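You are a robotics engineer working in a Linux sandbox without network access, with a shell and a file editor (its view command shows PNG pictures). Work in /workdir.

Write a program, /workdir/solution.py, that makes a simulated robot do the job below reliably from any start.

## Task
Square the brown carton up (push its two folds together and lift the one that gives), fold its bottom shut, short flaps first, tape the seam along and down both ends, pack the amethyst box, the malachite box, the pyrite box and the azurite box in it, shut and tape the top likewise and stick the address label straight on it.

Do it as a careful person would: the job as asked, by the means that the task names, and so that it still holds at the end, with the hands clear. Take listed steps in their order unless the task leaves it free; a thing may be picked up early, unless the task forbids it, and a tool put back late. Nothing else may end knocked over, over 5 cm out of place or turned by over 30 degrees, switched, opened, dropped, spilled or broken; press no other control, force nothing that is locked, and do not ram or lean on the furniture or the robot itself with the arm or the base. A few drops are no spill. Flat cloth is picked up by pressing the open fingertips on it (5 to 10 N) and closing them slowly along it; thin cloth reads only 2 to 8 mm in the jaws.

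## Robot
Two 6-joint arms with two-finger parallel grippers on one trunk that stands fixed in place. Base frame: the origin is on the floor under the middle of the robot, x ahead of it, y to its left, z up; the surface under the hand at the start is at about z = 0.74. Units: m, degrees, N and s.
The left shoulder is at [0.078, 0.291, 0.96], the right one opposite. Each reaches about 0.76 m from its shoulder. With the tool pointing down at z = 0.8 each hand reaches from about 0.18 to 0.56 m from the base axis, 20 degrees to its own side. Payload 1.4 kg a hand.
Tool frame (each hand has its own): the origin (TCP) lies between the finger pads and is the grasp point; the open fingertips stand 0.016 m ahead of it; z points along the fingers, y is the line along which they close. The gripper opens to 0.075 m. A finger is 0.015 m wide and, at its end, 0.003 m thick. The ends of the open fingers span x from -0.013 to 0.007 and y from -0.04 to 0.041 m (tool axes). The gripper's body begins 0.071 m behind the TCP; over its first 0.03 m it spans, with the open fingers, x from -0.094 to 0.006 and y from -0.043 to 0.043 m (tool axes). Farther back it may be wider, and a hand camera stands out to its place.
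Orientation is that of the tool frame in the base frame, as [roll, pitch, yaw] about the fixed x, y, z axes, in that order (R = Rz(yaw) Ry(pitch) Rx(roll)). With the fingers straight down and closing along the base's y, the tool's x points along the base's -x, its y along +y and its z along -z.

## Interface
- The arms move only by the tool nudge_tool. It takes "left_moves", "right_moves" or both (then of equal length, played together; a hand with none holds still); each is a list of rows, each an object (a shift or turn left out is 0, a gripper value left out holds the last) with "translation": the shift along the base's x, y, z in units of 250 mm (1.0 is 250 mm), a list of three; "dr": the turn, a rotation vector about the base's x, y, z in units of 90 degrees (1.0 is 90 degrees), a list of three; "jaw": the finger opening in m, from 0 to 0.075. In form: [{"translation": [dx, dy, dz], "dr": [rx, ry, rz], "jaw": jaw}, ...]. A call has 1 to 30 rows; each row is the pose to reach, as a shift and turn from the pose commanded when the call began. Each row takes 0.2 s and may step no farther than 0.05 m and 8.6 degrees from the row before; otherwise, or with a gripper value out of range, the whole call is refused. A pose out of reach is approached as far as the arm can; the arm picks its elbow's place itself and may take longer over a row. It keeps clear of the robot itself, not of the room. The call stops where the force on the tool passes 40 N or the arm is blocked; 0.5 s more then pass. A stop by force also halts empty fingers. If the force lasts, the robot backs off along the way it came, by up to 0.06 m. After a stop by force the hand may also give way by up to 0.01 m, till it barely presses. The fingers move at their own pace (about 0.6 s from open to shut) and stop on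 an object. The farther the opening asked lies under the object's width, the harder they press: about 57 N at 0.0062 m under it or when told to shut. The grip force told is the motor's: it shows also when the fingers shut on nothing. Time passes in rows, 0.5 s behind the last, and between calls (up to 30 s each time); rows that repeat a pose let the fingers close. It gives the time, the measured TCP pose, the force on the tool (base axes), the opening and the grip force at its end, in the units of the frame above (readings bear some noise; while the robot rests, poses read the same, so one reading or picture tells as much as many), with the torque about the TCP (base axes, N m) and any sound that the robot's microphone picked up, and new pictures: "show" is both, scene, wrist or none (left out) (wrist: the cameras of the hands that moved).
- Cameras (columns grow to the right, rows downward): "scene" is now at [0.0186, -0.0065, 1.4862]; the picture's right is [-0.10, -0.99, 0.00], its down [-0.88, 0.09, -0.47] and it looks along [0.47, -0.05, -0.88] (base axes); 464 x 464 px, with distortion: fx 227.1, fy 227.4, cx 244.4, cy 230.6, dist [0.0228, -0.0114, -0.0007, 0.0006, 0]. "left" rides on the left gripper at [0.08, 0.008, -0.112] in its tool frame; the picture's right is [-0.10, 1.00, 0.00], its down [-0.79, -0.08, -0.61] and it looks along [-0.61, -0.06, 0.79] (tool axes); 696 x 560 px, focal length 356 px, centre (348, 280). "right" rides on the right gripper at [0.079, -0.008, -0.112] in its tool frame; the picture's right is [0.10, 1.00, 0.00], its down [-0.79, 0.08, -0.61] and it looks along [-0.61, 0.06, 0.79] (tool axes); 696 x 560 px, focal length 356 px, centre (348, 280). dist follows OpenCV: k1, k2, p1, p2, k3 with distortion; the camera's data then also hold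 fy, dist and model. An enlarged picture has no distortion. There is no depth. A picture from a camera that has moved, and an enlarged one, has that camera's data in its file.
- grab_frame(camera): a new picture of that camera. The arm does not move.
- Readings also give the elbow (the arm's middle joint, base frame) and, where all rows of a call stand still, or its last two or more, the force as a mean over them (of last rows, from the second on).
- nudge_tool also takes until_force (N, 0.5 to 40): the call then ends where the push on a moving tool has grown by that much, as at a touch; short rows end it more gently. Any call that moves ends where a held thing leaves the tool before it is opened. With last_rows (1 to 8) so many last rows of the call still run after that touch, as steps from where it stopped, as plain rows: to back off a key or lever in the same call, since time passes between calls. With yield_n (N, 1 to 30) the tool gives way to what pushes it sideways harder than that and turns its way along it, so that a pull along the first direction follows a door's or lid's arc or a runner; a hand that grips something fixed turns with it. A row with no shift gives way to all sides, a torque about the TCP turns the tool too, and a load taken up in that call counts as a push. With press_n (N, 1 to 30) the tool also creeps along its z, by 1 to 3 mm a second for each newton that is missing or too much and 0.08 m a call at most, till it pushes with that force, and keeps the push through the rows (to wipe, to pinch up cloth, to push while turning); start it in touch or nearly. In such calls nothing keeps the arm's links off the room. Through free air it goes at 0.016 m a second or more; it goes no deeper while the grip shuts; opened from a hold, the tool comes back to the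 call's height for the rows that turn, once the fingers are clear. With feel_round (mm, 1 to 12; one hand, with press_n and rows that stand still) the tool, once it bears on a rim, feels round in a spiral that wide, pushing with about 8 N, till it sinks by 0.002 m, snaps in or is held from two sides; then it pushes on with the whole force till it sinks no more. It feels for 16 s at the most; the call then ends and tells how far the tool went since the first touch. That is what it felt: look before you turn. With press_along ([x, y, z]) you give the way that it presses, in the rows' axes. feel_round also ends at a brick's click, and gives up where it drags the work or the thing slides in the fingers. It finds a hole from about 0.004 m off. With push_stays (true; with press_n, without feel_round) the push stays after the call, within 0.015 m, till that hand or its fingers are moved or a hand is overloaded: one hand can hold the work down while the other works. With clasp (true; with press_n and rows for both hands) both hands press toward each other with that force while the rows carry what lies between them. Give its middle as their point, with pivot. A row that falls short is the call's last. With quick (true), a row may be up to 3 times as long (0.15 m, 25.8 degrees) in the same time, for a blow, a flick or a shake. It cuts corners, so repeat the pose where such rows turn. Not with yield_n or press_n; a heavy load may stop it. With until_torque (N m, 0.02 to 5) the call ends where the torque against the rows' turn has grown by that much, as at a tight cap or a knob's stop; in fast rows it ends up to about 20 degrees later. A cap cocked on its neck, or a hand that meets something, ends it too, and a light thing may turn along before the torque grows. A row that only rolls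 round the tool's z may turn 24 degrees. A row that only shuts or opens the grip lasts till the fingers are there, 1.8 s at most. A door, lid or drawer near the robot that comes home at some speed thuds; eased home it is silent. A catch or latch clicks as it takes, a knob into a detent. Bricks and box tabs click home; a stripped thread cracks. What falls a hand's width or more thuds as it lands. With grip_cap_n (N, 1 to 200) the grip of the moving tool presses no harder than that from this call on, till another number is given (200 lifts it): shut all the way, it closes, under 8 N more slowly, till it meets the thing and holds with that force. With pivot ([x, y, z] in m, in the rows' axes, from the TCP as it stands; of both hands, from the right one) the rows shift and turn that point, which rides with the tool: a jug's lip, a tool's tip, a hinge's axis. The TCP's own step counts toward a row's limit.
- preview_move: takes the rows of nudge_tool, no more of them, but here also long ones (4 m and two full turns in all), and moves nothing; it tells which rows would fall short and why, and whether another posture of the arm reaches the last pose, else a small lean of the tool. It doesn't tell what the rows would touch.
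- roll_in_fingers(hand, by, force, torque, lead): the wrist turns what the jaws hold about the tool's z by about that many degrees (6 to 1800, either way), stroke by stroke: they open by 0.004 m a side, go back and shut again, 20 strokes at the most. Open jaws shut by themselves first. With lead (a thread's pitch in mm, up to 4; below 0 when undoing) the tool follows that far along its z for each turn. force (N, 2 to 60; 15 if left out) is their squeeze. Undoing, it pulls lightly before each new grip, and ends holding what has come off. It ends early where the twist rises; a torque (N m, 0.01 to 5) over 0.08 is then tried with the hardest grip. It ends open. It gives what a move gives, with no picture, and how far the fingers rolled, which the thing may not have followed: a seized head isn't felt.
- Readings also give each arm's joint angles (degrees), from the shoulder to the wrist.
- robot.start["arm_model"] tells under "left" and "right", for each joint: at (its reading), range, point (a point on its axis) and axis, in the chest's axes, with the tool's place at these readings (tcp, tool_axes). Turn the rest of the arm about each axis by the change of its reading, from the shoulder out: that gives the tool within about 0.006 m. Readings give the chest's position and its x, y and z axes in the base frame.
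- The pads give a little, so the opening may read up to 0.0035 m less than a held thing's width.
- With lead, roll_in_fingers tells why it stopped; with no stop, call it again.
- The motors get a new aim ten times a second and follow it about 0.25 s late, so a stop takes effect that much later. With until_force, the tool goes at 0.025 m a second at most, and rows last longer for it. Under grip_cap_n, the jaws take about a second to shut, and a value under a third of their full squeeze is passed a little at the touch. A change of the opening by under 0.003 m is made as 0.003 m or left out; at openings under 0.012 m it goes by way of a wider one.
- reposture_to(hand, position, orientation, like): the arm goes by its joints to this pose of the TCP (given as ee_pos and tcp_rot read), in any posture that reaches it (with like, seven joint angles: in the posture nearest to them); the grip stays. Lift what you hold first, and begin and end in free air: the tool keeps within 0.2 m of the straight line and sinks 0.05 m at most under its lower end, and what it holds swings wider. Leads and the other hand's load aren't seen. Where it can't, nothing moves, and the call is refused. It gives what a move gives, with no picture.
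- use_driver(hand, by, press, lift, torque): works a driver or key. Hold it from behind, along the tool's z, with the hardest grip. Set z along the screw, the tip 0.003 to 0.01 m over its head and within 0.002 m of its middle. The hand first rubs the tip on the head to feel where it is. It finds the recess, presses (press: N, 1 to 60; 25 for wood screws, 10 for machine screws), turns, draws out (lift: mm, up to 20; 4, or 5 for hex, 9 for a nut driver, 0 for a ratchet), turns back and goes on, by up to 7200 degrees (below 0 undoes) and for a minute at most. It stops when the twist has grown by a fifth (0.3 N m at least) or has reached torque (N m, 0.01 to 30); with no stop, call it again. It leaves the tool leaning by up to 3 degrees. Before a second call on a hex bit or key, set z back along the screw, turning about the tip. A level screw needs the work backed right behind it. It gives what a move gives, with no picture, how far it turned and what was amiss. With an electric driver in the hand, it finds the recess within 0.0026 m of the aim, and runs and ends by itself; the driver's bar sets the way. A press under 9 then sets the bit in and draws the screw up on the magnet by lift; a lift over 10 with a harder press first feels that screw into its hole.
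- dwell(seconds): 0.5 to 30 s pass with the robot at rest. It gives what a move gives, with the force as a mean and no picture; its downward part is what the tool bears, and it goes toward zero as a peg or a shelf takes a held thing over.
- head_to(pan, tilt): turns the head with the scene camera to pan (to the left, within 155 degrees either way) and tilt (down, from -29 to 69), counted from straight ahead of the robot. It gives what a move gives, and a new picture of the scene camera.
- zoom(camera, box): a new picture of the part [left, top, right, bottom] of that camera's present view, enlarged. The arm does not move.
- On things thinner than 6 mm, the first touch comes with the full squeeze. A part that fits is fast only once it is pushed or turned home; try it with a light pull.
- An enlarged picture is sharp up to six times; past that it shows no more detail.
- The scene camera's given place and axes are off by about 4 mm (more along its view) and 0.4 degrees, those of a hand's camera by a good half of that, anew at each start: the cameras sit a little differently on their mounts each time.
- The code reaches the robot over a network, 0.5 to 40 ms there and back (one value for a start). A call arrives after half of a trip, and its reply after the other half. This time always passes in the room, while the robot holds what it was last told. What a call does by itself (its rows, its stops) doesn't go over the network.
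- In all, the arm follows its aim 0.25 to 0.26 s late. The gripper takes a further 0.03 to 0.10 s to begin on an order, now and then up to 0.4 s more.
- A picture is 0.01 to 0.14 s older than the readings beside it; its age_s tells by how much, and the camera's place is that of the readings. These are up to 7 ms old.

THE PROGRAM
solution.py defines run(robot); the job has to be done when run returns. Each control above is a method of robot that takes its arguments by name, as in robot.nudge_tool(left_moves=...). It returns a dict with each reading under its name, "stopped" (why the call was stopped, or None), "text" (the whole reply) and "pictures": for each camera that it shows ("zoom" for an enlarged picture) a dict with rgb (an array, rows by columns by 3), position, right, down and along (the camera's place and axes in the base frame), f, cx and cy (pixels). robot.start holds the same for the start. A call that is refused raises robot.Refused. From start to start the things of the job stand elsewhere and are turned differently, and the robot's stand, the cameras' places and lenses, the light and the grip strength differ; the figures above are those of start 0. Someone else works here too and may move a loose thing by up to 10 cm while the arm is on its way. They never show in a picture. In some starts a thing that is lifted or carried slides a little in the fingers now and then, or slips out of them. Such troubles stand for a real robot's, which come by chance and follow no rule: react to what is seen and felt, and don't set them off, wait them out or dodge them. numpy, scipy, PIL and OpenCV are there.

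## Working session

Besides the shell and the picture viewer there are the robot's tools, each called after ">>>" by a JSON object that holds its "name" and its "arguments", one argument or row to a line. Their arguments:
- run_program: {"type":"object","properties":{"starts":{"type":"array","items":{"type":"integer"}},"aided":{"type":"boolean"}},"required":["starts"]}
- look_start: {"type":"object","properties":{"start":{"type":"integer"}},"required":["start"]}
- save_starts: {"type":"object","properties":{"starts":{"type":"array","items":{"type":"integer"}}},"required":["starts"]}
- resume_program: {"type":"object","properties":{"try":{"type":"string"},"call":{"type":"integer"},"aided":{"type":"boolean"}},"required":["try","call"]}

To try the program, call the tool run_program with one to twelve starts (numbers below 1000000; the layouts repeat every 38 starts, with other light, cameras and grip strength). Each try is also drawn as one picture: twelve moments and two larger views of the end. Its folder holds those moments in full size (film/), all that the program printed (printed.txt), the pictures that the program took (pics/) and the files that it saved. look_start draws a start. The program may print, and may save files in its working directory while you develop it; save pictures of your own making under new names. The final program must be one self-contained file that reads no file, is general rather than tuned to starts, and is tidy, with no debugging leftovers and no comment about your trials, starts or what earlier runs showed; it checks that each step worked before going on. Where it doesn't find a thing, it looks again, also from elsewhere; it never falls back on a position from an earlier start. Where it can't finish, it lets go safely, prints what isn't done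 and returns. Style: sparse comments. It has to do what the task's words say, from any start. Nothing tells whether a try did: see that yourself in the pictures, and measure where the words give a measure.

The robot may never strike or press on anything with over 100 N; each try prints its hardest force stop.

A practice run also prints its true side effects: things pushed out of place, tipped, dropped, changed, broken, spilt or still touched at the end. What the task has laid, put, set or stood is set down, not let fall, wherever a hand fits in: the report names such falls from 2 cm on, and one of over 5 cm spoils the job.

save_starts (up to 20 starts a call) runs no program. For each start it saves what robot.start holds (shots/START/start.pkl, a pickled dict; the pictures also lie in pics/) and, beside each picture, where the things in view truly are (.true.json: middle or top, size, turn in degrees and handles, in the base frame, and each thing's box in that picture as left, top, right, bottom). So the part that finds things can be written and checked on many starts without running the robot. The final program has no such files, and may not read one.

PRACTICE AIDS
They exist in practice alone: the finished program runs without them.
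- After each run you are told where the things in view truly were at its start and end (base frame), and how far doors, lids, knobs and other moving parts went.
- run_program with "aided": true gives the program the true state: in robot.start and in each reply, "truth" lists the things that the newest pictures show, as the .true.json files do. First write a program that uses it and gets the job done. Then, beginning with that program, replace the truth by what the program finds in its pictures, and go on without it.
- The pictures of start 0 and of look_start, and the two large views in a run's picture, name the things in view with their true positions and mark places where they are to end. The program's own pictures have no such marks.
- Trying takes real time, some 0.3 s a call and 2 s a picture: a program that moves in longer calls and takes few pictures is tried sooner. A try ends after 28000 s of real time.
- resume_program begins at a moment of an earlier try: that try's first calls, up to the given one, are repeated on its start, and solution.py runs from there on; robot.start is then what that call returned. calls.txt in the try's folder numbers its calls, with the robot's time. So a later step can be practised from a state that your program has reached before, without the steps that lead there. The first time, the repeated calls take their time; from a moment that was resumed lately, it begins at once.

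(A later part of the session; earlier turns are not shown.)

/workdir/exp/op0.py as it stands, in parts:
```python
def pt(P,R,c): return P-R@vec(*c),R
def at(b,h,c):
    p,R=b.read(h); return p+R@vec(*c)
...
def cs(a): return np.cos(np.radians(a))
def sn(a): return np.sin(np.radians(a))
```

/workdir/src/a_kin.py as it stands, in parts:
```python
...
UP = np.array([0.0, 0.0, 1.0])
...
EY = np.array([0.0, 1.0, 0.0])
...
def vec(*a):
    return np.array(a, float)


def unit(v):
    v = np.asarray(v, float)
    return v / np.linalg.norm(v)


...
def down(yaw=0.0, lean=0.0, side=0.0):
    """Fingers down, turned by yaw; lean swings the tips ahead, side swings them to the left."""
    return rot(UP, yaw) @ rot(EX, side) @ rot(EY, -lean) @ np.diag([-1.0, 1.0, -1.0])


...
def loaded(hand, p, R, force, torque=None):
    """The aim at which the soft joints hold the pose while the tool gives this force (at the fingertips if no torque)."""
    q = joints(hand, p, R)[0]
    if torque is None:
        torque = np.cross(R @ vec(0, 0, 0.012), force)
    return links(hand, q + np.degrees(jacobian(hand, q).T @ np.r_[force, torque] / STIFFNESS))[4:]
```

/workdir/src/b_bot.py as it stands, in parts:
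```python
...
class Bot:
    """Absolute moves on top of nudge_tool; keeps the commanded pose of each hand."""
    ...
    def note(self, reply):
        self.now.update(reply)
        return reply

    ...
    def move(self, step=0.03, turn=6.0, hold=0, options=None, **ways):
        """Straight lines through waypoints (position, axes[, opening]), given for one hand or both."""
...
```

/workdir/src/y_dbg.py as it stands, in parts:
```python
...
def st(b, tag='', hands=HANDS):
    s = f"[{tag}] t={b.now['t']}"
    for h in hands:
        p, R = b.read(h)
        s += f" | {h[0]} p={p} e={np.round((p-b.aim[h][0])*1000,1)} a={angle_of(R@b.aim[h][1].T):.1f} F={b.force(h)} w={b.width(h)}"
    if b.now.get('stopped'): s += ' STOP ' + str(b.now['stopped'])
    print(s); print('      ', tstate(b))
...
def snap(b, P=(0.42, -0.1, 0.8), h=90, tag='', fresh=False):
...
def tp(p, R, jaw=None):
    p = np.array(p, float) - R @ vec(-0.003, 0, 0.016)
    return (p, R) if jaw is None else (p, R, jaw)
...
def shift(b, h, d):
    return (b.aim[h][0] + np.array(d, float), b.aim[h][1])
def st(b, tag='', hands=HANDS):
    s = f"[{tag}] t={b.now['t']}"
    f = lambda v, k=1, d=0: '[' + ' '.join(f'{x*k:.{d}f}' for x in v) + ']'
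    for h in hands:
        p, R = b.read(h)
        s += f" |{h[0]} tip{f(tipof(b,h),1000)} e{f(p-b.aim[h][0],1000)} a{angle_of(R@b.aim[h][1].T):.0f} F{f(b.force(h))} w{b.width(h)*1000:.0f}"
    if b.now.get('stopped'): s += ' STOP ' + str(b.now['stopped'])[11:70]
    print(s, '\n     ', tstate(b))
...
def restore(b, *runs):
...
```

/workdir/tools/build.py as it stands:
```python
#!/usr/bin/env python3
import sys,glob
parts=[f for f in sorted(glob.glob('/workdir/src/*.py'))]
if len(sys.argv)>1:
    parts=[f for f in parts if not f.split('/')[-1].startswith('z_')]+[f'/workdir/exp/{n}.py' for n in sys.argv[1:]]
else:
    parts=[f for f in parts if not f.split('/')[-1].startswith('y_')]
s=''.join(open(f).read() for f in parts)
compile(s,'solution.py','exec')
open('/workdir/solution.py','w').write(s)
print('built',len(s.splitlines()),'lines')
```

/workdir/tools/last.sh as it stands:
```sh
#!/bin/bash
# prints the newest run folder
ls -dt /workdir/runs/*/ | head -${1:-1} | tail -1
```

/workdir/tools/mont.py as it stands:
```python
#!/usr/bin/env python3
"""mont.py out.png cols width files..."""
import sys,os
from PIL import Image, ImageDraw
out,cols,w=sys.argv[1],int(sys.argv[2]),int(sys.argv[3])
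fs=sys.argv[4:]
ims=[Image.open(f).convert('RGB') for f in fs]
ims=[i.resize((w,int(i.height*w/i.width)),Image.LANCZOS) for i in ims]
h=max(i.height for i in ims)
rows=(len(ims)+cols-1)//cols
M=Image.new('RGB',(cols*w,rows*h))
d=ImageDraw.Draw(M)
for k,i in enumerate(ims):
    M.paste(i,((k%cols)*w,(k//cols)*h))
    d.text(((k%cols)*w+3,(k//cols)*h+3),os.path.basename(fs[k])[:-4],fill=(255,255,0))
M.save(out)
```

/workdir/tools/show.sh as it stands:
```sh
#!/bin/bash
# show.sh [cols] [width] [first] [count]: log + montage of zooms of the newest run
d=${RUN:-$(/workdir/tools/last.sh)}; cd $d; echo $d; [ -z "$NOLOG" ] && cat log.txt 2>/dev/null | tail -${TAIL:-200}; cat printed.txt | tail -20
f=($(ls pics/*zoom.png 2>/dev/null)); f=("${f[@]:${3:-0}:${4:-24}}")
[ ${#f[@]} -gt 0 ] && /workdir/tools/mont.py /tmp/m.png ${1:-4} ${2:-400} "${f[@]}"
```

```bash
cd /workdir && tools/show.sh 4 400 -3
```

```text
/workdir/runs/029_start4/
[open 20] t=19.9 |l tip[431 67 744] e[6 42 -13] a9 F[-0 13 6] w0 |r tip[430 -236 797] e[5 -42 -14] a9 F[-2 -8 -0] w71 
      C[0.431, -0.034, 0.746] y-90 t2 W 12/?/168 B(l/r/f/b) 0/?/0/0 T(l/r/f/b) 0/?/0/0
[open 30] t=21.1 |l tip[432 65 743] e[5 36 -5] a6 F[-1 12 6] w0 |r tip[429 -237 819] e[2 -25 -9] a6 F[6 -5 -0] w70 
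      C[0.431, -0.036, 0.755] y-90 t7 W 9/?/171 B(l/r/f/b) 0/?/0/0 T(l/r/f/b) 0/?/0/0
[open 45] t=22.2 |l tip[435 54 743] e[8 35 2] a6 F[-2 12 8] w0 |r tip[428 -243 847] e[-1 -17 -6] a4 F[0 -4 -0] w70 
      C[0.433, -0.046, 0.765] y-91 t13 W 6/?/174 B(l/r/f/b) 0/?/0/0 T(l/r/f/b) 0/?/0/0
[open 60] t=23.4 |l tip[439 38 743] e[12 44 5] a7 F[-3 16 10] w0 |r tip[429 -250 869] e[-0 -19 -6] a4 F[-1 -4 -0] w70 
      C[0.436, -0.058, 0.772] y-91 t17 W 6/?/174 B(l/r/f/b) 0/?/0/0 T(l/r/f/b) 0/?/0/0
[open 75] t=24.5 |l tip[442 24 743] e[16 59 8] a10 F[-2 18 12] w0 |r tip[430 -257 882] e[0 -21 -5] a5 F[-0 -5 0] w70 
      C[0.439, -0.071, 0.777] y-92 t20 W 6/?/174 B(l/r/f/b) 0/?/0/0 T(l/r/f/b) 0/?/0/0
[open 90] t=25.7 |l tip[446 9 742] e[20 77 10] a13 F[-2 21 15] w0 |r tip[430 -267 890] e[0 -28 -2] a6 F[3 -6 3] w70 
      C[0.442, -0.084, 0.78] y-93 t21 W 6/?/174 B(l/r/f/b) 0/?/0/0 T(l/r/f/b) 0/?/0/0
[90] t=25.7 |l tip[446 9 742] e[20 77 10] a13 F[-2 21 15] w0 |r tip[430 -267 890] e[0 -28 -2] a6 F[3 -6 3] w70 
      C[0.442, -0.084, 0.779] y-93 t21 W 6/?/174 B(l/r/f/b) 0/-0/0/0 T(l/r/f/b) 0/?/0/0
[press] t=27.1 |l tip[448 3 743] e[22 70 10] a12 F[-2 19 16] w0 |r tip[429 -280 869] e[-1 -18 3] a4 F[1 -5 1] w70 
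      C[0.443, -0.092, 0.775] y-93 t18 W 6/?/174 B(l/r/f/b) 0/-0/0/0 T(l/r/f/b) 0/?/0/0
[left off] t=29.7 |l tip[429 123 889] e[-1 0 -3] a1 F[1 -1 -1] w0 |r tip[428 -266 870] e[-2 -5 4] a1 F[-0 -0 1] w70 
      C[0.433, -0.067, 0.742] y-91 t0 W 2/?/178 B(l/r/f/b) -1/0/?/0 T(l/r/f/b) -1/?/?/-0
[over 100] t=30.6 |r tip[428 -247 866] e[-2 -1 1] a0 F[-3 0 -0] w70 
      C[0.433, -0.067, 0.742] y-91 t0 W 2/?/178 B(l/r/f/b) -1/0/?/0 T(l/r/f/b) -1/?/?/-0
[over 115] t=32.0 |r tip[429 -213 855] e[0 -1 2] a1 F[-4 -1 -0] w70 
      C[0.433, -0.067, 0.742] y-91 t0 W 2/?/178 B(l/r/f/b) ?/0/1/0 T(l/r/f/b) ?/?/1/-0
[over 130] t=33.4 |r tip[429 -181 837] e[1 1 3] a1 F[0 0 1] w70 
      C[0.433, -0.067, 0.742] y-91 t0 W 2/?/178 B(l/r/f/b) -1/0/1/0 T(l/r/f/b) -1/?/1/-0
[over 145] t=34.8 |r tip[426 -160 807] e[-1 -1 2] a0 F[3 0 -2] w70 
      C[0.433, -0.067, 0.742] y-91 t0 W 2/?/178 B(l/r/f/b) -1/0/1/0 T(l/r/f/b) -1/?/1/-0
[over 160] t=36.2 |r tip[426 -142 776] e[1 0 3] a1 F[0 0 0] w70 
      C[0.433, -0.067, 0.742] y-91 t0 W 2/?/178 B(l/r/f/b) -1/0/1/0 T(l/r/f/b) -1/?/1/-0
[over 170] t=37.3 |r tip[425 -137 756] e[1 -0 6] a1 F[0 0 2] w70 
      C[0.433, -0.067, 0.742] y-91 t0 W 2/?/178 B(l/r/f/b) -1/0/1/0 T(l/r/f/b) -1/?/1/-0
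[over 178] t=38.3 |r tip[426 -137 754] e[2 -2 23] a0 F[-2 -2 11] w70 
      C[0.433, -0.067, 0.745] y-91 t2 W 2/?/178 B(l/r/f/b) -1/0/1/0 T(l/r/f/b) -1/?/1/-0
[flat] t=38.3 |l tip[429 123 889] e[-1 0 -3] a1 F[0 0 -0] w0 |r tip[426 -137 754] e[2 -2 23] a0 F[-2 -2 11] w70 
      C[0.433, -0.067, 0.745] y-91 t2 W 2/?/178 B(l/r/f/b) -1/?/1/0 T(l/r/f/b) -1/?/1/-0
[back 160] t=40.1 |r tip[428 -137 791] e[-2 -1 -4] a1 F[1 1 -1] w70 
      C[0.433, -0.067, 0.742] y-91 t0 W 2/?/178 B(l/r/f/b) -1/?/1/0 T(l/r/f/b) -1/?/1/-0
[back 140] t=41.6 |r tip[429 -161 832] e[-1 -1 -5] a1 F[0 -1 -1] w70 
      C[0.433, -0.067, 0.742] y-91 t0 W 2/?/178 B(l/r/f/b) -1/?/1/0 T(l/r/f/b) -1/?/1/-0
[back 120] t=43.3 |r tip[429 -199 864] e[-1 -1 -5] a1 F[0 0 -1] w70 
      C[0.433, -0.067, 0.742] y-91 t0 W 2/?/178 B(l/r/f/b) -1/?/1/0 T(l/r/f/b) -1/?/1/-0
[back 100] t=44.9 |r tip[429 -245 881] e[-1 -1 -4] a1 F[-4 -0 -1] w70 
      C[0.433, -0.067, 0.742] y-91 t0 W 2/?/178 B(l/r/f/b) -1/?/1/0 T(l/r/f/b) -1/?/?/-0
[back 90] t=46.1 |r tip[429 -268 884] e[-1 -1 -3] a1 F[1 0 -1] w70 
      C[0.433, -0.067, 0.742] y-91 t0 W 2/?/178 B(l/r/f/b) -1/?/1/0 T(l/r/f/b) -1/?/?/-0
[back 80] t=47.2 |r tip[430 -293 884] e[-0 -1 -1] a1 F[4 0 0] w70 
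      C[0.433, -0.067, 0.742] y-91 t0 W 2/?/178 B(l/r/f/b) -1/?/1/0 T(l/r/f/b) -1/?/?/-0
[back 70] t=48.4 |r tip[430 -317 879] e[-1 -2 0] a1 F[-2 1 -1] w70 
      C[0.433, -0.067, 0.742] y-91 t0 W 2/?/178 B(l/r/f/b) -1/?/1/0 T(l/r/f/b) -1/?/?/-0
[free] t=49.3 |l tip[429 123 890] e[-1 0 -2] a1 F[-0 0 -0] w0 |r tip[427 -346 925] e[-3 -0 -4] a1 F[-1 0 -2] w70 
      C[0.433, -0.067, 0.742] y-91 t0 W 2/?/178 B(l/r/f/b) -1/?/1/0 T(l/r/f/b) -1/?/?/-0
```

View /tmp/m.png

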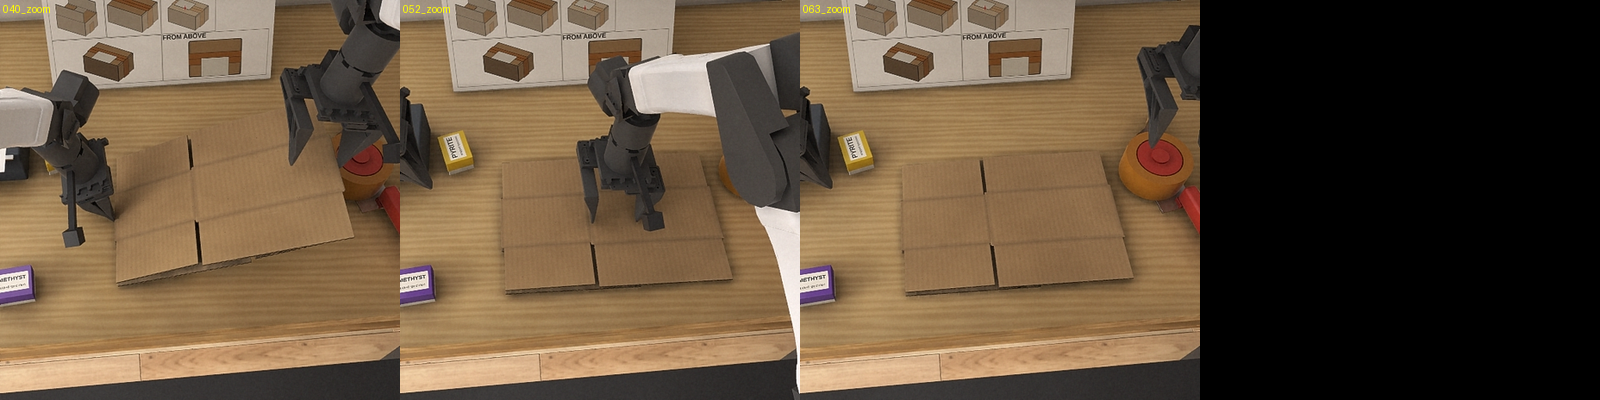

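```bash
cd /workdir && cat > exp/op2.py <<'EOF'

def run(robot):
    b=Bot(robot); restore(b,'028_start4')
    J=0.07; RR=down(0,0,16); cR=(-0.003,-J/2,0.016); RL=down(0,0,-36); cL=(-0.003,-0.003,0.016)
    e=-EY; L=vec(0.43,0.068,0.745); F0=vec(0.43,-0.272,0.744); C=(0.43,-0.12,0.8)
    def F(a): return F0+UP*0.14*sn(a)-e*0.14*(1-cs(a))
    for a,f in ((20,18),(30,14),(45,10),(60,7),(75,5),(92,3)):
        u=unit(L-F(a))
        b.move(step=0.012,turn=4,left=[loaded('left',*pt(L,RL,cL),e*f-UP*2)],right=[loaded('right',*pt(F(a),RR,cR),u*f)]); st(b,f'open {a}')
    s=e*0.12
    b.move(step=0.012,left=[loaded('left',*pt(L+UP*0.005+s*k,RL,cL),e*3) for k in (0,1)],right=[loaded('right',*pt(F(92)+s*k,RR,cR),u*3) for k in (0,1)])
    snap(b,C,80,'90')
    cN=(-0.003,J/2,0.016)
    N=at(b,'right',cN); N[2]=0.888; R2=down(0,0,8)
    b.move(right=[loaded('right',*pt(N,R2,cN),vec(0,2,-8))],step=0.01); st(b,'press')
    b.move(left=[pt(L+s-e*0.08+UP*0.04,RL,cL),pt(L-e*0.05+UP*0.15,RL,cL)]); st(b,'left off',['right'])
    for a in (105,120,140,160,178):
        b.move(right=[loaded('right',*pt(N+vec(0,-0.14*cs(a),0.14*(sn(a)-1)),R2,cN),vec(0,0,-7))],step=0.012); st(b,f'over {a}',['right'])
    snap(b,C,80,'flat')
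    for a in (150,120,100,80):
        b.move(right=[pt(N+vec(0,-0.14*cs(a),0.14*(sn(a)-1)+0.004),R2,cN)],step=0.012); st(b,f'back {a}',['right'])
    b.move(right=[shift(b,'right',(0,-0.03,0.05))]); snap(b,C,80,'free')
EOF
python3 tools/build.py op0 op2
```

```text
built 397 lines
```

>>> {"name": "resume_program", "arguments": {
  "try": "028_start4",
  "call": 27,
  "aided": true
}}

```text
start 4: the program ran to its end; ended at 47 s after 23 calls; force stops 1, the hardest at 43 N; side effects: none; picture: runs/030_start4/film.png
truly, at the start (base frame, m): brown carton middle [0.43, -0.035, 0.742], turned -90.0 degrees; amethyst box middle [0.335, 0.172, 0.757], turned -85.0 degrees; brown carton inside top [0.387, -0.035, 0.813], turned -90.0 degrees; malachite box middle [0.328, 0.37, 0.757], turned -53.0 degrees; pyrite box middle [0.577, 0.111, 0.757], turned 16.0 degrees; azurite box middle [0.462, 0.319, 0.757], turned -9.0 degrees; address label middle [0.56, 0.22, 0.815], turned -90.0 degrees; brown carton left bottom flap middle [0.35, 0.0, 0.748], turned to 0.0 degrees (shut 90.0, open 0.0); brown carton front bottom flap middle [0.346, -0.035, 0.742], turned to 0.0 degrees (shut 90.0, open 0.0); brown carton left wall middle [0.429, 0.0, 0.748], turned to 2.0 degrees (shut 90.0, open 0.0); brown carton back bottom flap middle [0.346, -0.175, 0.751], turned to 0.0 degrees (shut 90.0, open 0.0); brown carton back wall middle [0.43, -0.175, 0.751], turned to 178.0 degrees (shut 90.0, open 0.0); brown carton left top flap middle [0.509, 0.0, 0.748], turned to 0.0 degrees (shut 90.0, open 0.0); brown carton front top flap middle [0.513, -0.035, 0.742], turned to 0.0 degrees (shut 90.0, open 0.0); label feeder middle [0.586, 0.22, 0.777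], turned -90.0 degrees; brown carton back top flap middle [0.513, -0.175, 0.751], turned to 0.0 degrees (shut 90.0, open 0.0)
truly, at the end (base frame, m): brown carton middle [0.423, -0.157, 0.742], turned -89.0 degrees; amethyst box middle [0.335, 0.172, 0.757], turned -85.0 degrees; malachite box middle [0.328, 0.37, 0.757], turned -53.0 degrees; pyrite box middle [0.577, 0.111, 0.757], turned 16.0 degrees; azurite box middle [0.462, 0.319, 0.757], turned -9.0 degrees; address label middle [0.56, 0.22, 0.815], turned -90.0 degrees; brown carton back wall middle [0.423, -0.159, 0.885], turned to 91.0 degrees (shut 90.0, open 0.0); brown carton right wall middle [0.425, -0.265, 0.814], turned to 89.0 degrees (shut 90.0, open 0.0); brown carton back top flap middle [0.507, -0.158, 0.885], turned to 0.0 degrees (shut 90.0, open 0.0); brown carton back bottom flap middle [0.34, -0.16, 0.885], turned to 0.0 degrees (shut 90.0, open 0.0); brown carton right top flap middle [0.505, -0.264, 0.813], turned to -0.0 degrees (shut 90.0, open 0.0); brown carton right bottom flap middle [0.345, -0.265, 0.813], turned to -0.0 degrees (shut 90.0, open 0.0); brown carton left wall middle [0.422, -0.051, 0.814], turned to 89.0 degrees (shut 90.0, open 0.0); brown carton left top flap middle [0.502, -0.05, 0.814], turned to 0.7 degrees (shut 90.0, open 0.0); brown carton left bottom flap middle [0.342, -0.052, 0.814], turned to -0.0 degrees (shut 90.0, open 0.0); label feeder middle [0.586, 0.22, 0.777], turned -90.0 degrees
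truly, parts that move: brown carton left bottom flap turns from 90 (shut) to 0 (open) degrees: 0 at the start, 0 to 0 on the way, -0 at the end; brown carton front bottom flap turns from 90 (shut) to 0 (open) degrees: 0 at the start, 0 to 0 on the way, 0 at the end; brown carton left wall turns from 90 (shut) to 0 (open) degrees: 2 at the start, 2 to 135 on the way, 89 at the end; brown carton back bottom flap turns from 90 (shut) to 0 (open) degrees: 0 at the start, 0 to 0 on the way, 0 at the end; brown carton back wall turns from 90 (shut) to 0 (open) degrees: 178 at the start, 45 to 178 on the way, 91 at the end; brown carton left top flap turns from 90 (shut) to 0 (open) degrees: 0 at the start, 0 to 0.7 on the way, 0.7 at the end; brown carton front top flap turns from 90 (shut) to 0 (open) degrees: 0 at the start, 0 to 0 on the way, 0 at the end; brown carton back top flap turns from 90 (shut) to 0 (open) degrees: 0 at the start, 0 to 0 on the way, 0 at the end
```

```bash
cd /workdir && tools/show.sh 4 400 -3
```

```text
/workdir/runs/030_start4/
[open 20] t=20.1 |l tip[429 67 745] e[7 59 -30] a14 F[-1 17 0] w0 |r tip[430 -226 803] e[8 -73 -16] a15 F[1 -18 4] w72 
      C[0.43, -0.033, 0.742] y-90 t0 W 20/21/159 B(l/r/f/b) 0/-0/?/0 T(l/r/f/b) 0/-0/?/0
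[open 30] t=21.1 |l tip[429 69 744] e[4 46 -22] a10 F[-1 13 2] w0 |r tip[430 -218 821] e[5 -57 -12] a12 F[-2 -11 3] w71 
      C[0.431, -0.033, 0.742] y-90 t0 W 29/29/151 B(l/r/f/b) 0/-0/?/0 T(l/r/f/b) 0/-0/?/0
[open 45] t=22.0 |l tip[430 70 744] e[3 33 -13] a7 F[3 10 2] w0 |r tip[430 -197 851] e[1 -40 -4] a8 F[1 -7 3] w70 
      C[0.43, -0.033, 0.742] y-90 t0 W 45/45/135 B(l/r/f/b) 0/-0/?/0 T(l/r/f/b) 0/-0/?/0
[open 60] t=23.2 |l tip[430 70 744] e[2 23 -6] a5 F[0 7 1] w0 |r tip[430 -166 875] e[-0 -24 1] a5 F[-0 -5 5] w70 
      C[0.43, -0.033, 0.743] y-90 t0 W 62/62/118 B(l/r/f/b) 0/-0/?/0 T(l/r/f/b) 0/-0/?/0
[open 75] t=24.3 |l tip[430 71 743] e[2 16 -3] a3 F[2 3 1] w0 |r tip[429 -132 890] e[-1 -15 3] a3 F[-3 -3 3] w70 
      C[0.43, -0.034, 0.743] y-90 t1 W 78/78/102 B(l/r/f/b) 0/-0/?/0 T(l/r/f/b) 0/-0/?/0
[open 92] t=25.5 |l tip[430 72 743] e[2 9 1] a2 F[1 4 4] w0 |r tip[428 -92 894] e[-2 -9 3] a1 F[-5 -4 0] w70 
      C[0.43, -0.034, 0.743] y-90 t1 W 94/94/86 B(l/r/f/b) 0/-0/?/0 T(l/r/f/b) 0/-0/?/0
[90] t=28.6 |l tip[428 -53 749] e[-2 10 -8] a3 F[0 3 0] w0 |r tip[430 -209 893] e[-0 -5 2] a2 F[1 -1 1] w70 
      C[0.43, -0.158, 0.746] y-89 t2 W 100/100/80 B(l/r/f/b) 0/-0/0/0 T(l/r/f/b) 0/-0/?/0
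[press] t=29.9 |l tip[428 -53 749] e[-2 10 -8] a3 F[-0 2 -1] w0 |r tip[430 -207 886] e[0 -3 21] a2 F[-0 -0 9] w70 
      C[0.43, -0.158, 0.746] y-89 t2 W 100/100/80 B(l/r/f/b) 0/-0/0/0 T(l/r/f/b) 1/-0/?/0
[left off] t=32.2 |r tip[430 -206 886] e[0 -2 21] a1 F[-2 -0 10] w70 
      C[0.43, -0.158, 0.742] y-89 t0 W 98/98/82 B(l/r/f/b) 0/-0/0/0 T(l/r/f/b) 1/-0/?/0
[over 105] t=33.4 |r tip[429 -174 878] e[1 4 17] a2 F[2 1 8] w70 
      C[0.43, -0.158, 0.742] y-89 t0 W 112/112/68 B(l/r/f/b) 0/-0/0/0 T(l/r/f/b) 1/-0/?/0
[over 120] t=34.8 |r tip[429 -139 859] e[1 6 12] a2 F[-6 0 4] w70 
      C[0.43, -0.158, 0.742] y-89 t0 W 128/128/52 B(l/r/f/b) 0/-0/0/0 T(l/r/f/b) 1/-0/?/0
[over 140] t=36.3 |r tip[428 -122 845] e[2 -13 31] a2 F[-2 -4 12] w70 
      C[0.43, -0.158, 0.742] y-89 t0 W 135/135/45 B(l/r/f/b) 0/-0/0/0 T(l/r/f/b) 1/-0/?/0
[over 160] t=37.9 |r tip[428 -119 841] e[3 -32 69] a4 F[-3 -13 28] w70 
      C[0.43, -0.158, 0.742] y-89 t0 W 135/135/45 B(l/r/f/b) -0/-0/0/0 T(l/r/f/b) 1/-0/?/0
[over 178] t=39.2 |r tip[421 -124 846] e[0 0 0] a0 F[3 -2 10] w70 STOP row 4 (right hand): the force on the tool passed its limit  
      C[0.423, -0.16, 0.743] y-89 t1 W 135/135/45 B(l/r/f/b) -0/-0/0/0 T(l/r/f/b) 1/-0/?/0
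[flat] t=39.2 |l tip[429 119 888] e[-1 -1 -5] a1 F[-2 0 -2] w0 |r tip[421 -124 846] e[0 0 0] a0 F[3 -2 10] w70 
      C[0.423, -0.16, 0.743] y-89 t1 W 135/135/45 B(l/r/f/b) -0/-0/0/0 T(l/r/f/b) 1/-0/?/0
[back 150] t=40.6 |r tip[422 -120 843] e[-8 -30 26] a6 F[-2 -7 16] w70 
      C[0.423, -0.157, 0.742] y-89 t0 W 135/135/45 B(l/r/f/b) -0/-0/0/0 T(l/r/f/b) 1/-0/?/0
[back 120] t=42.5 |r tip[433 -134 858] e[3 6 -10] a1 F[4 1 1] w70 
      C[0.423, -0.157, 0.742] y-89 t0 W 131/131/49 B(l/r/f/b) -0/-0/0/0 T(l/r/f/b) 1/-0/?/0
[back 100] t=44.1 |r tip[437 -174 881] e[7 10 -4] a3 F[3 1 4] w70 
      C[0.423, -0.157, 0.742] y-89 t0 W 112/112/68 B(l/r/f/b) -0/-0/0/0 T(l/r/f/b) 1/-0/?/0
[back 80] t=45.6 |r tip[438 -225 889] e[8 9 4] a3 F[1 1 8] w70 
      C[0.423, -0.157, 0.742] y-89 t0 W 91/91/89 B(l/r/f/b) -0/-0/0/0 T(l/r/f/b) 1/-0/?/0
[free] t=46.6 |l tip[430 120 888] e[-0 -0 -5] a1 F[-0 0 0] w0 |r tip[434 -257 926] e[4 6 -9] a2 F[-0 2 -2] w70 
      C[0.423, -0.157, 0.742] y-89 t0 W 89/89/91 B(l/r/f/b) -0/-0/0/0 T(l/r/f/b) 1/-0/?/0
```

View /tmp/m.png

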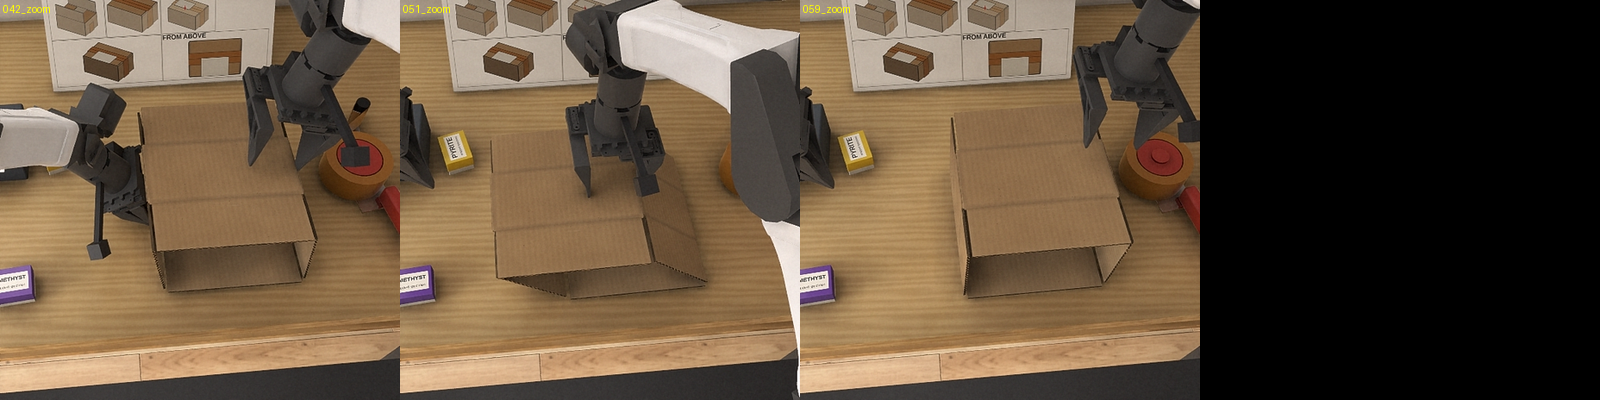

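```bash
cd /workdir && cat runs/030_start4/calls.txt | tail -24 | tr '\n' ';'; grep -h -A1 -E "back|dwell|rel|start" runs/01[67]_start4/log.txt runs/01[67]_start4/printed.txt 2>/dev/null | cut -c1-170 | head -50; cat > exp/op3.py <<'EOF'

def run(robot):
    b=Bot(robot); restore(b,'028_start4','030_start4')
    C=(0.43,-0.12,0.8)
    for k in (1,3,10):
        b.note(robot.dwell(seconds=k)); st(b,'dwell',[])
    RL=down(0,0,-30)
    b.move(left=[tp((0.425,-0.02,0.875),RL)]); st(b,'at',['left'])
    for d in (0.01,0.025,0.04):
        b.move(left=[tp((0.425,-0.05-d,0.875),RL)],step=0.01); st(b,'push',['left'])
        b.move(left=[tp((0.425,-0.03,0.875),RL)],step=0.01); st(b,'off',['left'])
EOF
python3 tools/build.py op0 op3
```

```text
27 19.0 s grab_frame;28 20.1 s nudge_tool;29 21.1 s nudge_tool;30 22.0 s nudge_tool;31 23.2 s nudge_tool;32 24.3 s nudge_tool;33 25.5 s nudge_tool;34 28.6 s nudge_tool;35 28.7 s grab_frame;36 28.7 s zoom;37 29.9 s nudge_tool;38 32.2 s nudge_tool;39 33.4 s nudge_tool;40 34.8 s nudge_tool;41 36.3 s nudge_tool;42 37.9 s nudge_tool;43 39.2 s nudge_tool;44 39.2 s zoom;45 40.6 s nudge_tool;46 42.5 s nudge_tool;47 44.1 s nudge_tool;48 45.6 s nudge_tool;49 46.6 s nudge_tool;50 46.6 s zoom;[start] t=20.5 |l tip[431 80 741] e[0 0 0] a0 F[1 3 3] w0 |r tip[430 -136 884] e[0 0 0] a0 F[-2 -2 3] w50 
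      C[0.431, -0.03, 0.743] y-89 t1 W 92/92/88 B(l/r/f/b) 0/-0/0/0 T(l/r/f/b) 0/-0/?/0
[releasing 90] t=22.1 |r tip[428 -186 880] e[-2 5 -10] a2 F[-0 -1 -1] w50 
      C[0.429, -0.03, 0.743] y-89 t0 W 72/72/108 B(l/r/f/b) 0/-0/0/0 T(l/r/f/b) 0/-0/?/0
[releasing 90] t=23.7 |r tip[428 -233 879] e[-2 8 -11] a2 F[2 0 0] w50 
      C[0.429, -0.033, 0.742] y-89 t0 W 36/36/144 B(l/r/f/b) 0/-0/0/0 T(l/r/f/b) 0/-0/?/0
[releasing 90] t=25.0 |r tip[429 -280 881] e[-1 8 -9] a2 F[-1 -0 -1] w50 
      C[0.429, -0.033, 0.742] y-89 t0 W 36/36/144 B(l/r/f/b) 0/-0/0/0 T(l/r/f/b) 0/-0/?/0
--
[releasing 110] t=38.9 |r tip[429 -163 879] e[-1 4 -11] a1 F[3 1 -0] w50 
      C[0.433, -0.025, 0.781] y-88 t21 W 57/57/123 B(l/r/f/b) 0/-0/0/0 T(l/r/f/b) 0/-0/?/0
[releasing 110] t=40.4 |r tip[428 -213 879] e[-2 5 -11] a2 F[4 -0 0] w50 
      C[0.432, -0.031, 0.753] y-89 t6 W 56/56/124 B(l/r/f/b) 0/-0/0/0 T(l/r/f/b) 0/-0/?/0
[releasing 110] t=42.0 |r tip[427 -262 879] e[-2 6 -11] a2 F[-1 1 -1] w50 
      C[0.432, -0.033, 0.742] y-89 t0 W 37/37/143 B(l/r/f/b) 0/-0/0/0 T(l/r/f/b) 0/-0/1/?
--
[releasing 125] t=57.2 |r tip[429 -166 877] e[-0 5 -13] a1 F[-0 0 0] w50 
      C[0.438, -0.025, 0.778] y-88 t20 W 58/58/122 B(l/r/f/b) 0/-0/0/0 T(l/r/f/b) 0/-0/?/0
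[releasing 125] t=58.7 |r tip[428 -216 878] e[-2 5 -12] a2 F[-0 1 -0] w50 
      C[0.439, -0.031, 0.749] y-87 t4 W 57/57/123 B(l/r/f/b) 0/-0/0/0 T(l/r/f/b) 0/-0/1/?
[releasing 125] t=60.3 |r tip[428 -266 880] e[-1 6 -11] a2 F[0 0 -0] w50 
      C[0.439, -0.032, 0.742] y-87 t0 W 38/38/142 B(l/r/f/b) 0/-0/0/0 T(l/r/f/b) 0/-0/1/?
--
[rel] t=66.8 |l tip[429 77 741] e[-2 -3 0] a0 F[1 3 3] w0 |r tip[429 -266 880] e[-1 6 -10] a2 F[0 -1 -0] w50 
      C[0.439, -0.032, 0.742] y-87 t0 W 38/38/142 B(l/r/f/b) 0/-0/0/0 T(l/r/f/b) 0/-0/1/?
built 386 lines
```

>>> {"name": "resume_program", "arguments": {
  "try": "030_start4",
  "call": 50,
  "aided": true
}}

```text
start 4: the program ran to its end; ended at 73 s after 10 calls; force stops 1, the hardest at 43 N; side effects: none; picture: runs/031_start4/film.png
truly, at the start (base frame, m): brown carton middle [0.43, -0.035, 0.742], turned -90.0 degrees; amethyst box middle [0.335, 0.172, 0.757], turned -85.0 degrees; brown carton inside top [0.387, -0.035, 0.813], turned -90.0 degrees; malachite box middle [0.328, 0.37, 0.757], turned -53.0 degrees; pyrite box middle [0.577, 0.111, 0.757], turned 16.0 degrees; azurite box middle [0.462, 0.319, 0.757], turned -9.0 degrees; address label middle [0.56, 0.22, 0.815], turned -90.0 degrees; brown carton left bottom flap middle [0.35, 0.0, 0.748], turned to 0.0 degrees (shut 90.0, open 0.0); brown carton front bottom flap middle [0.346, -0.035, 0.742], turned to 0.0 degrees (shut 90.0, open 0.0); brown carton left wall middle [0.429, 0.0, 0.748], turned to 2.0 degrees (shut 90.0, open 0.0); brown carton back bottom flap middle [0.346, -0.175, 0.751], turned to 0.0 degrees (shut 90.0, open 0.0); brown carton back wall middle [0.43, -0.175, 0.751], turned to 178.0 degrees (shut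 90.0, open 0.0); brown carton left top flap middle [0.509, 0.0, 0.748], turned to 0.0 degrees (shut 90.0, open 0.0); brown carton front top flap middle [0.513, -0.035, 0.742], turned to 0.0 degrees (shut 90.0, open 0.0); label feeder middle [0.586, 0.22, 0.777], turned -90.0 degrees; brown carton back top flap middle [0.513, -0.175, 0.751], turned to 0.0 degrees (shut 90.0, open 0.0)
truly, at the end (base frame, m): brown carton middle [0.424, -0.157, 0.742], turned -89.0 degrees; amethyst box middle [0.335, 0.172, 0.757], turned -85.0 degrees; malachite box middle [0.328, 0.37, 0.757], turned -53.0 degrees; pyrite box middle [0.577, 0.111, 0.757], turned 16.0 degrees; azurite box middle [0.462, 0.319, 0.757], turned -9.0 degrees; address label middle [0.56, 0.22, 0.815], turned -90.0 degrees; brown carton left wall middle [0.423, -0.072, 0.811], turned to 71.9 degrees (shut 90.0, open 0.0); brown carton back wall middle [0.424, -0.201, 0.879], turned to 108.1 degrees (shut 90.0, open 0.0); brown carton left bottom flap middle [0.343, -0.073, 0.811], turned to -0.0 degrees (shut 90.0, open 0.0); brown carton back top flap middle [0.508, -0.2, 0.879], turned to 0.0 degrees (shut 90.0, open 0.0); brown carton left top flap middle [0.503, -0.072, 0.811], turned to 0.7 degrees (shut 90.0, open 0.0); brown carton back bottom flap middle [0.34, -0.201, 0.879], turned to 0.0 degrees (shut 90.0, open 0.0); brown carton right wall middle [0.425, -0.286, 0.81], turned to 71.9 degrees (shut 90.0, open 0.0); brown carton right top flap middle [0.505, -0.285, 0.809], turned to -0.0 degrees (shut 90.0, open 0.0); brown carton right bottom flap middle [0.345, -0.286, 0.809], turned to -0.0 degrees (shut 90.0, open 0.0); brown carton front bottom flap middle [0.34, -0.158, 0.742], turned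 to 0.0 degrees (shut 90.0, open 0.0)
truly, parts that move: brown carton left bottom flap turns from 90 (shut) to 0 (open) degrees: 0 at the start, 0 to 0 on the way, -0 at the end; brown carton front bottom flap turns from 90 (shut) to 0 (open) degrees: 0 at the start, 0 to 0 on the way, 0 at the end; brown carton left wall turns from 90 (shut) to 0 (open) degrees: 2 at the start, 2 to 135 on the way, 71.9 at the end; brown carton back bottom flap turns from 90 (shut) to 0 (open) degrees: 0 at the start, 0 to 0 on the way, 0 at the end; brown carton back wall turns from 90 (shut) to 0 (open) degrees: 178 at the start, 45 to 178 on the way, 108.1 at the end; brown carton left top flap turns from 90 (shut) to 0 (open) degrees: 0 at the start, 0 to 0.7 on the way, 0.7 at the end; brown carton front top flap turns from 90 (shut) to 0 (open) degrees: 0 at the start, 0 to 0 on the way, 0 at the end; brown carton back top flap turns from 90 (shut) to 0 (open) degrees: 0 at the start, 0 to 0 on the way, 0 at the end
```

```bash
cd /workdir && tools/show.sh 4 400 -3
```

```text
/workdir/runs/031_start4/
[dwell] t=48.2 
      C[0.423, -0.157, 0.742] y-89 t0 W 89/89/91 B(l/r/f/b) -0/-0/?/0 T(l/r/f/b) 1/-0/?/0
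[dwell] t=51.7 
      C[0.423, -0.157, 0.742] y-89 t0 W 89/89/91 B(l/r/f/b) -0/-0/?/0 T(l/r/f/b) 1/-0/?/0
[dwell] t=62.3 
      C[0.423, -0.157, 0.742] y-89 t0 W 89/89/91 B(l/r/f/b) -0/-0/?/0 T(l/r/f/b) 1/-0/?/0
[at] t=63.8 |l tip[424 -18 871] e[-1 2 -4] a0 F[-4 1 -0] w0 
      C[0.423, -0.157, 0.742] y-89 t0 W 89/89/91 B(l/r/f/b) -0/-0/?/0 T(l/r/f/b) 1/-0/?/0
[push] t=65.2 |l tip[425 -59 871] e[0 1 -4] a0 F[-4 2 -0] w0 
      C[0.423, -0.157, 0.742] y-89 t0 W 84/84/96 B(l/r/f/b) -0/-0/?/0 T(l/r/f/b) 1/-0/?/0
[off] t=66.3 |l tip[424 -29 868] e[-1 1 -7] a1 F[1 -1 0] w0 
      C[0.423, -0.157, 0.742] y-89 t0 W 84/84/96 B(l/r/f/b) -0/-0/?/0 T(l/r/f/b) 1/-0/?/0
[push] t=67.9 |l tip[426 -73 873] e[1 2 -2] a0 F[-3 2 -0] w0 
      C[0.423, -0.157, 0.742] y-89 t0 W 78/78/102 B(l/r/f/b) -0/-0/?/0 T(l/r/f/b) 1/-0/?/0
[off] t=69.4 |l tip[424 -30 868] e[-1 0 -7] a1 F[3 -2 0] w0 
      C[0.423, -0.157, 0.742] y-89 t0 W 78/78/102 B(l/r/f/b) -0/-0/?/0 T(l/r/f/b) 1/-0/?/0
[push] t=71.2 |l tip[424 -88 873] e[-1 2 -2] a0 F[-3 3 -1] w0 
      C[0.424, -0.157, 0.742] y-89 t0 W 72/72/108 B(l/r/f/b) -0/-0/?/0 T(l/r/f/b) 1/-0/?/0
[off] t=72.9 |l tip[423 -31 867] e[-1 -1 -8] a1 F[2 -1 -1] w0 
      C[0.424, -0.157, 0.742] y-89 t0 W 72/72/108 B(l/r/f/b) -0/-0/?/0 T(l/r/f/b) 1/-0/?/0
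```

```bash
cd /workdir && for r in 013 014 015 016 017 018; do echo == $r; cat runs/${r}_start4/log.txt runs/${r}_start4/printed.txt 2>/dev/null | grep -o -E "^\[[^]]*\]|tip\[[-0-9 ]*\]|C\[[^]]*\] y-?[0-9]* t[0-9]* W [0-9?]*" | tr '\n' ' ' | sed 's/ \[/\n[/g' | cut -c1-110 | tail -22; done 2>/dev/null | head -90
```

```text
== 013
[start] tip[319 237 972] tip[277 -8 938] C[0.43, -0.035, 0.742] y-90 t0 W 2
[open 2 2] tip[422 81 742] tip[430 -277 743] C[0.427, -0.023, 0.742] y-89 t0 W 2
[open 2 16] tip[421 76 744] tip[430 -272 744] C[0.427, -0.023, 0.742] y-89 t0 W 2
[open 8 16] tip[421 76 743] tip[429 -272 752] C[0.427, -0.023, 0.744] y-89 t1 W 2
[open 14 16] tip[421 76 743] tip[429 -270 768] C[0.427, -0.023, 0.742] y-89 t0 W 10
[open 20 9.6] tip[422 79 743] tip[430 -270 781] C[0.427, -0.023, 0.744] y-89 t1 W 12
[open 28 4] tip[422 80 742] tip[429 -270 797] C[0.427, -0.023, 0.752] y-89 t5 W 8
[open 40 3] tip[426 75 742] tip[427 -238 822] C[0.43, -0.031, 0.742] y-88 t0 W 2
[open 50 2] tip[426 75 742] tip[427 -223 840] C[0.43, -0.031, 0.742] y-88 t0 W 2
[50] tip[426 75 742] tip[427 -223 840] C[0.43, -0.031, 0.742] y-88 t0 W 2
[left off] tip[402 111 851] tip[428 -223 841] C[0.43, -0.031, 0.742] y-88 t0 W 2
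[released from 50] tip[402 112 851] tip[427 -291 843] C[0.43, -0.031, 0.742] y-88 t0 W 2
[later] tip[402 112 851] tip[427 -291 843] C[0.43, -0.031, 0.742] y-88 t0 W 2 
== 014
[open 60 6] tip[423 84 742] tip[431 -209 861] C[0.428, -0.022, 0.742] y-88 t0 W 57
[open 75 4] tip[433 83 741] tip[431 -176 878] C[0.428, -0.026, 0.742] y-88 t0 W 74
[open 90 3] tip[431 80 741] tip[431 -136 884] C[0.431, -0.03, 0.743] y-89 t1 W 92
[90] tip[431 80 741] tip[431 -136 884] C[0.431, -0.03, 0.743] y-89 t1 W 92
[open 90 3] tip[431 80 741] tip[431 -136 884] C[0.431, -0.03, 0.743] y-89 t1 W 92
[90] tip[431 80 741] tip[431 -136 884] C[0.431, -0.03, 0.743] y-89 t1 W 92
[back 80] tip[431 80 741] tip[432 -163 883] C[0.431, -0.03, 0.742] y-89 t0 W 82
[back 65] tip[431 80 741] tip[432 -200 871] C[0.432, -0.029, 0.742] y-89 t0 W 65
[back 50] tip[431 80 741] tip[433 -232 851] C[0.432, -0.03, 0.742] y-89 t0 W 50
[open 75 4] tip[430 78 741] tip[432 -166 881] C[0.431, -0.031, 0.742] y-89 t0 W 81
[open 105 3] tip[430 78 740] tip[430 -94 877] C[0.431, -0.032, 0.743] y-88 t1 W 111
[105] tip[430 78 740] tip[430 -94 877] C[0.431, -0.032, 0.743] y-88 t1 W 111
[back 80] tip[430 78 741] tip[433 -160 883] C[0.431, -0.032, 0.742] y-88 t0 W 84
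[back 65] tip[430 78 741] tip[434 -199 872] C[0.431, -0.032, 0.742] y-88 t0 W 67
[back 50] tip[430 78 741] tip[435 -233 852] C[0.431, -0.032, 0.742] y-88 t0 W 51
[open 75 4] tip[429 77 741] tip[432 -164 881] C[0.431, -0.033, 0.742] y-88 t0 W 82
[open 120 3] tip[429 77 740] tip[429 -67 860] C[0.43, -0.041, 0.746] y-87 t2 W 128
[120] tip[429 77 740] tip[429 -67 860] C[0.43, -0.041, 0.746] y-87 t2 W 128
[back 80] tip[428 77 741] tip[434 -159 883] C[0.43, -0.041, 0.742] y-87 t0 W 89
[back 65] tip[428 77 741] tip[435 -196 876] C[0.43, -0.041, 0.742] y-87 t0 W 73
[back 50] tip[428 77 741] tip[434 -233 853] C[0.433, -0.033, 0.742] y-89 t0 W 52
[open 75 4] tip[428 75 741] tip[433 -162 882] C[0.432, -0.034, 0.742] y-88 t0 W 84 
== 015
[start] tip[431 80 741] tip[430 -136 884] C[0.431, -0.03, 0.743] y-89 t1 W 92
[released 90] tip[429 -152 952] C[0.431, -0.025, 0.777] y-88 t19 W 63
[later] tip[429 -152 952] C[0.431, -0.025, 0.777] y-88 t19 W 63
[rel] tip[431 80 741] tip[429 -152 952] C[0.431, -0.025, 0.777] y-88 t19 W 63
[at 105] tip[430 -106 851] C[0.431, -0.067, 0.742] y-91 t0 W 34
[released 105] tip[428 -125 926] C[0.431, -0.067, 0.742] y-91 t0 W 34
[later] tip[428 -125 926] C[0.431, -0.067, 0.742] y-91 t0 W 34
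[rel] tip[428 76 741] tip[428 -125 926] C[0.431, -0.067, 0.742] y-91 t0 W 34
[at 120] tip[427 -73 839] C[0.425, -0.047, 0.742] y-89 t0 W 21
[released 120] tip[428 -91 913] C[0.425, -0.047, 0.742] y-89 t0 W 21
[later] tip[428 -91 913] C[0.425, -0.047, 0.742] y-89 t0 W 21
[rel] tip[428 75 741] tip[428 -91 913] C[0.425, -0.047, 0.742] y-89 t0 W 21 
== 016
[start] tip[431 80 741] tip[430 -136 884] C[0.431, -0.03, 0.743] y-89 t1 W 92
[releasing 90] tip[428 -186 880] C[0.429, -0.03, 0.743] y-89 t0 W 72
[releasing 90] tip[428 -233 879] C[0.429, -0.033, 0.742] y-89 t0 W 36
[releasing 90] tip[429 -280 881] C[0.429, -0.033, 0.742] y-89 t0 W 36
[later] tip[429 -280 882] C[0.429, -0.033, 0.742] y-89 t0 W 36
[at 110] tip[428 -112 862] C[0.433, -0.017, 0.798] y-88 t31 W 69
[top] tip[430 78 741] tip[428 -112 862] C[0.433, -0.017, 0.798] y-88 t31 W 69
[releasing 110] tip[429 -163 879] C[0.433, -0.025, 0.781] y-88 t21 W 57
[releasing 110] tip[428 -213 879] C[0.432, -0.031, 0.753] y-89 t6 W 56
[releasing 110] tip[427 -262 879] C[0.432, -0.033, 0.742] y-89 t0 W 37
[later] tip[427 -262 880] C[0.432, -0.033, 0.742] y-89 t0 W 37
[at 125] tip[426 -116 848] C[0.437, -0.021, 0.79] y-88 t26 W 80
[top] tip[430 79 741] tip[426 -116 848] C[0.437, -0.021, 0.79] y-88 t26 W 80
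[releasing 125] tip[429 -166 877] C[0.438, -0.025, 0.778] y-88 t20 W 58
[releasing 125] tip[428 -216 878] C[0.439, -0.031, 0.749] y-87 t4 W 57
[releasing 125] tip[428 -266 880] C[0.439, -0.032, 0.742] y-87 t0 W 38
[later] tip[429 -266 880] C[0.439, -0.032, 0.742] y-87 t0 W 38
[rel] tip[429 77 741] tip[429 -266 880] C[0.439, -0.032, 0.742] y-87 t0 W 38 
== 017
== 018
[start] tip[429 77 740] tip[429 -67 860] C[0.43, -0.041, 0.746] y-87 t2 W 128
[dwell] tip[430 -67 860] C[0.43, -0.041, 0.746] y-87 t2 W 129
[dwell] tip[430 -66 859] C[0.43, -0.041, 0.746] y-87 t2 W 129
[back 100] tip[431 -100 874] C[0.431, -0.041, 0.742] y-87 t0 W 113
[back 85] tip[433 -133 881] C[0.431, -0.041, 0.742] y-87 t0 W 100
[back 70] tip[435 -194 876] C[0.431, -0.041, 0.742] y-87 t0 W 74
[back 60] tip[436 -223 863] C[0.432, -0.038, 0.742] y-88 t0 W 60
[back 50] tip[432 -241 840] C[0.435, -0.025, 0.754] y-90 t7 W 51
[back 40] tip[431 -256 822] C[0.435, -0.027, 0.747] y-90 t3 W 56
[off] tip[428 -270 899] C[0.435, -0.027, 0.747] y-90 t3 W 56
[dwell] tip[429 -270 900] C[0.435, -0.027, 0.747] y-90 t3 W 56
[rel] tip[428 77 741] tip[429 -270 900] C[0.435, -0.027, 0.747] y-90 t3 W 56 
```

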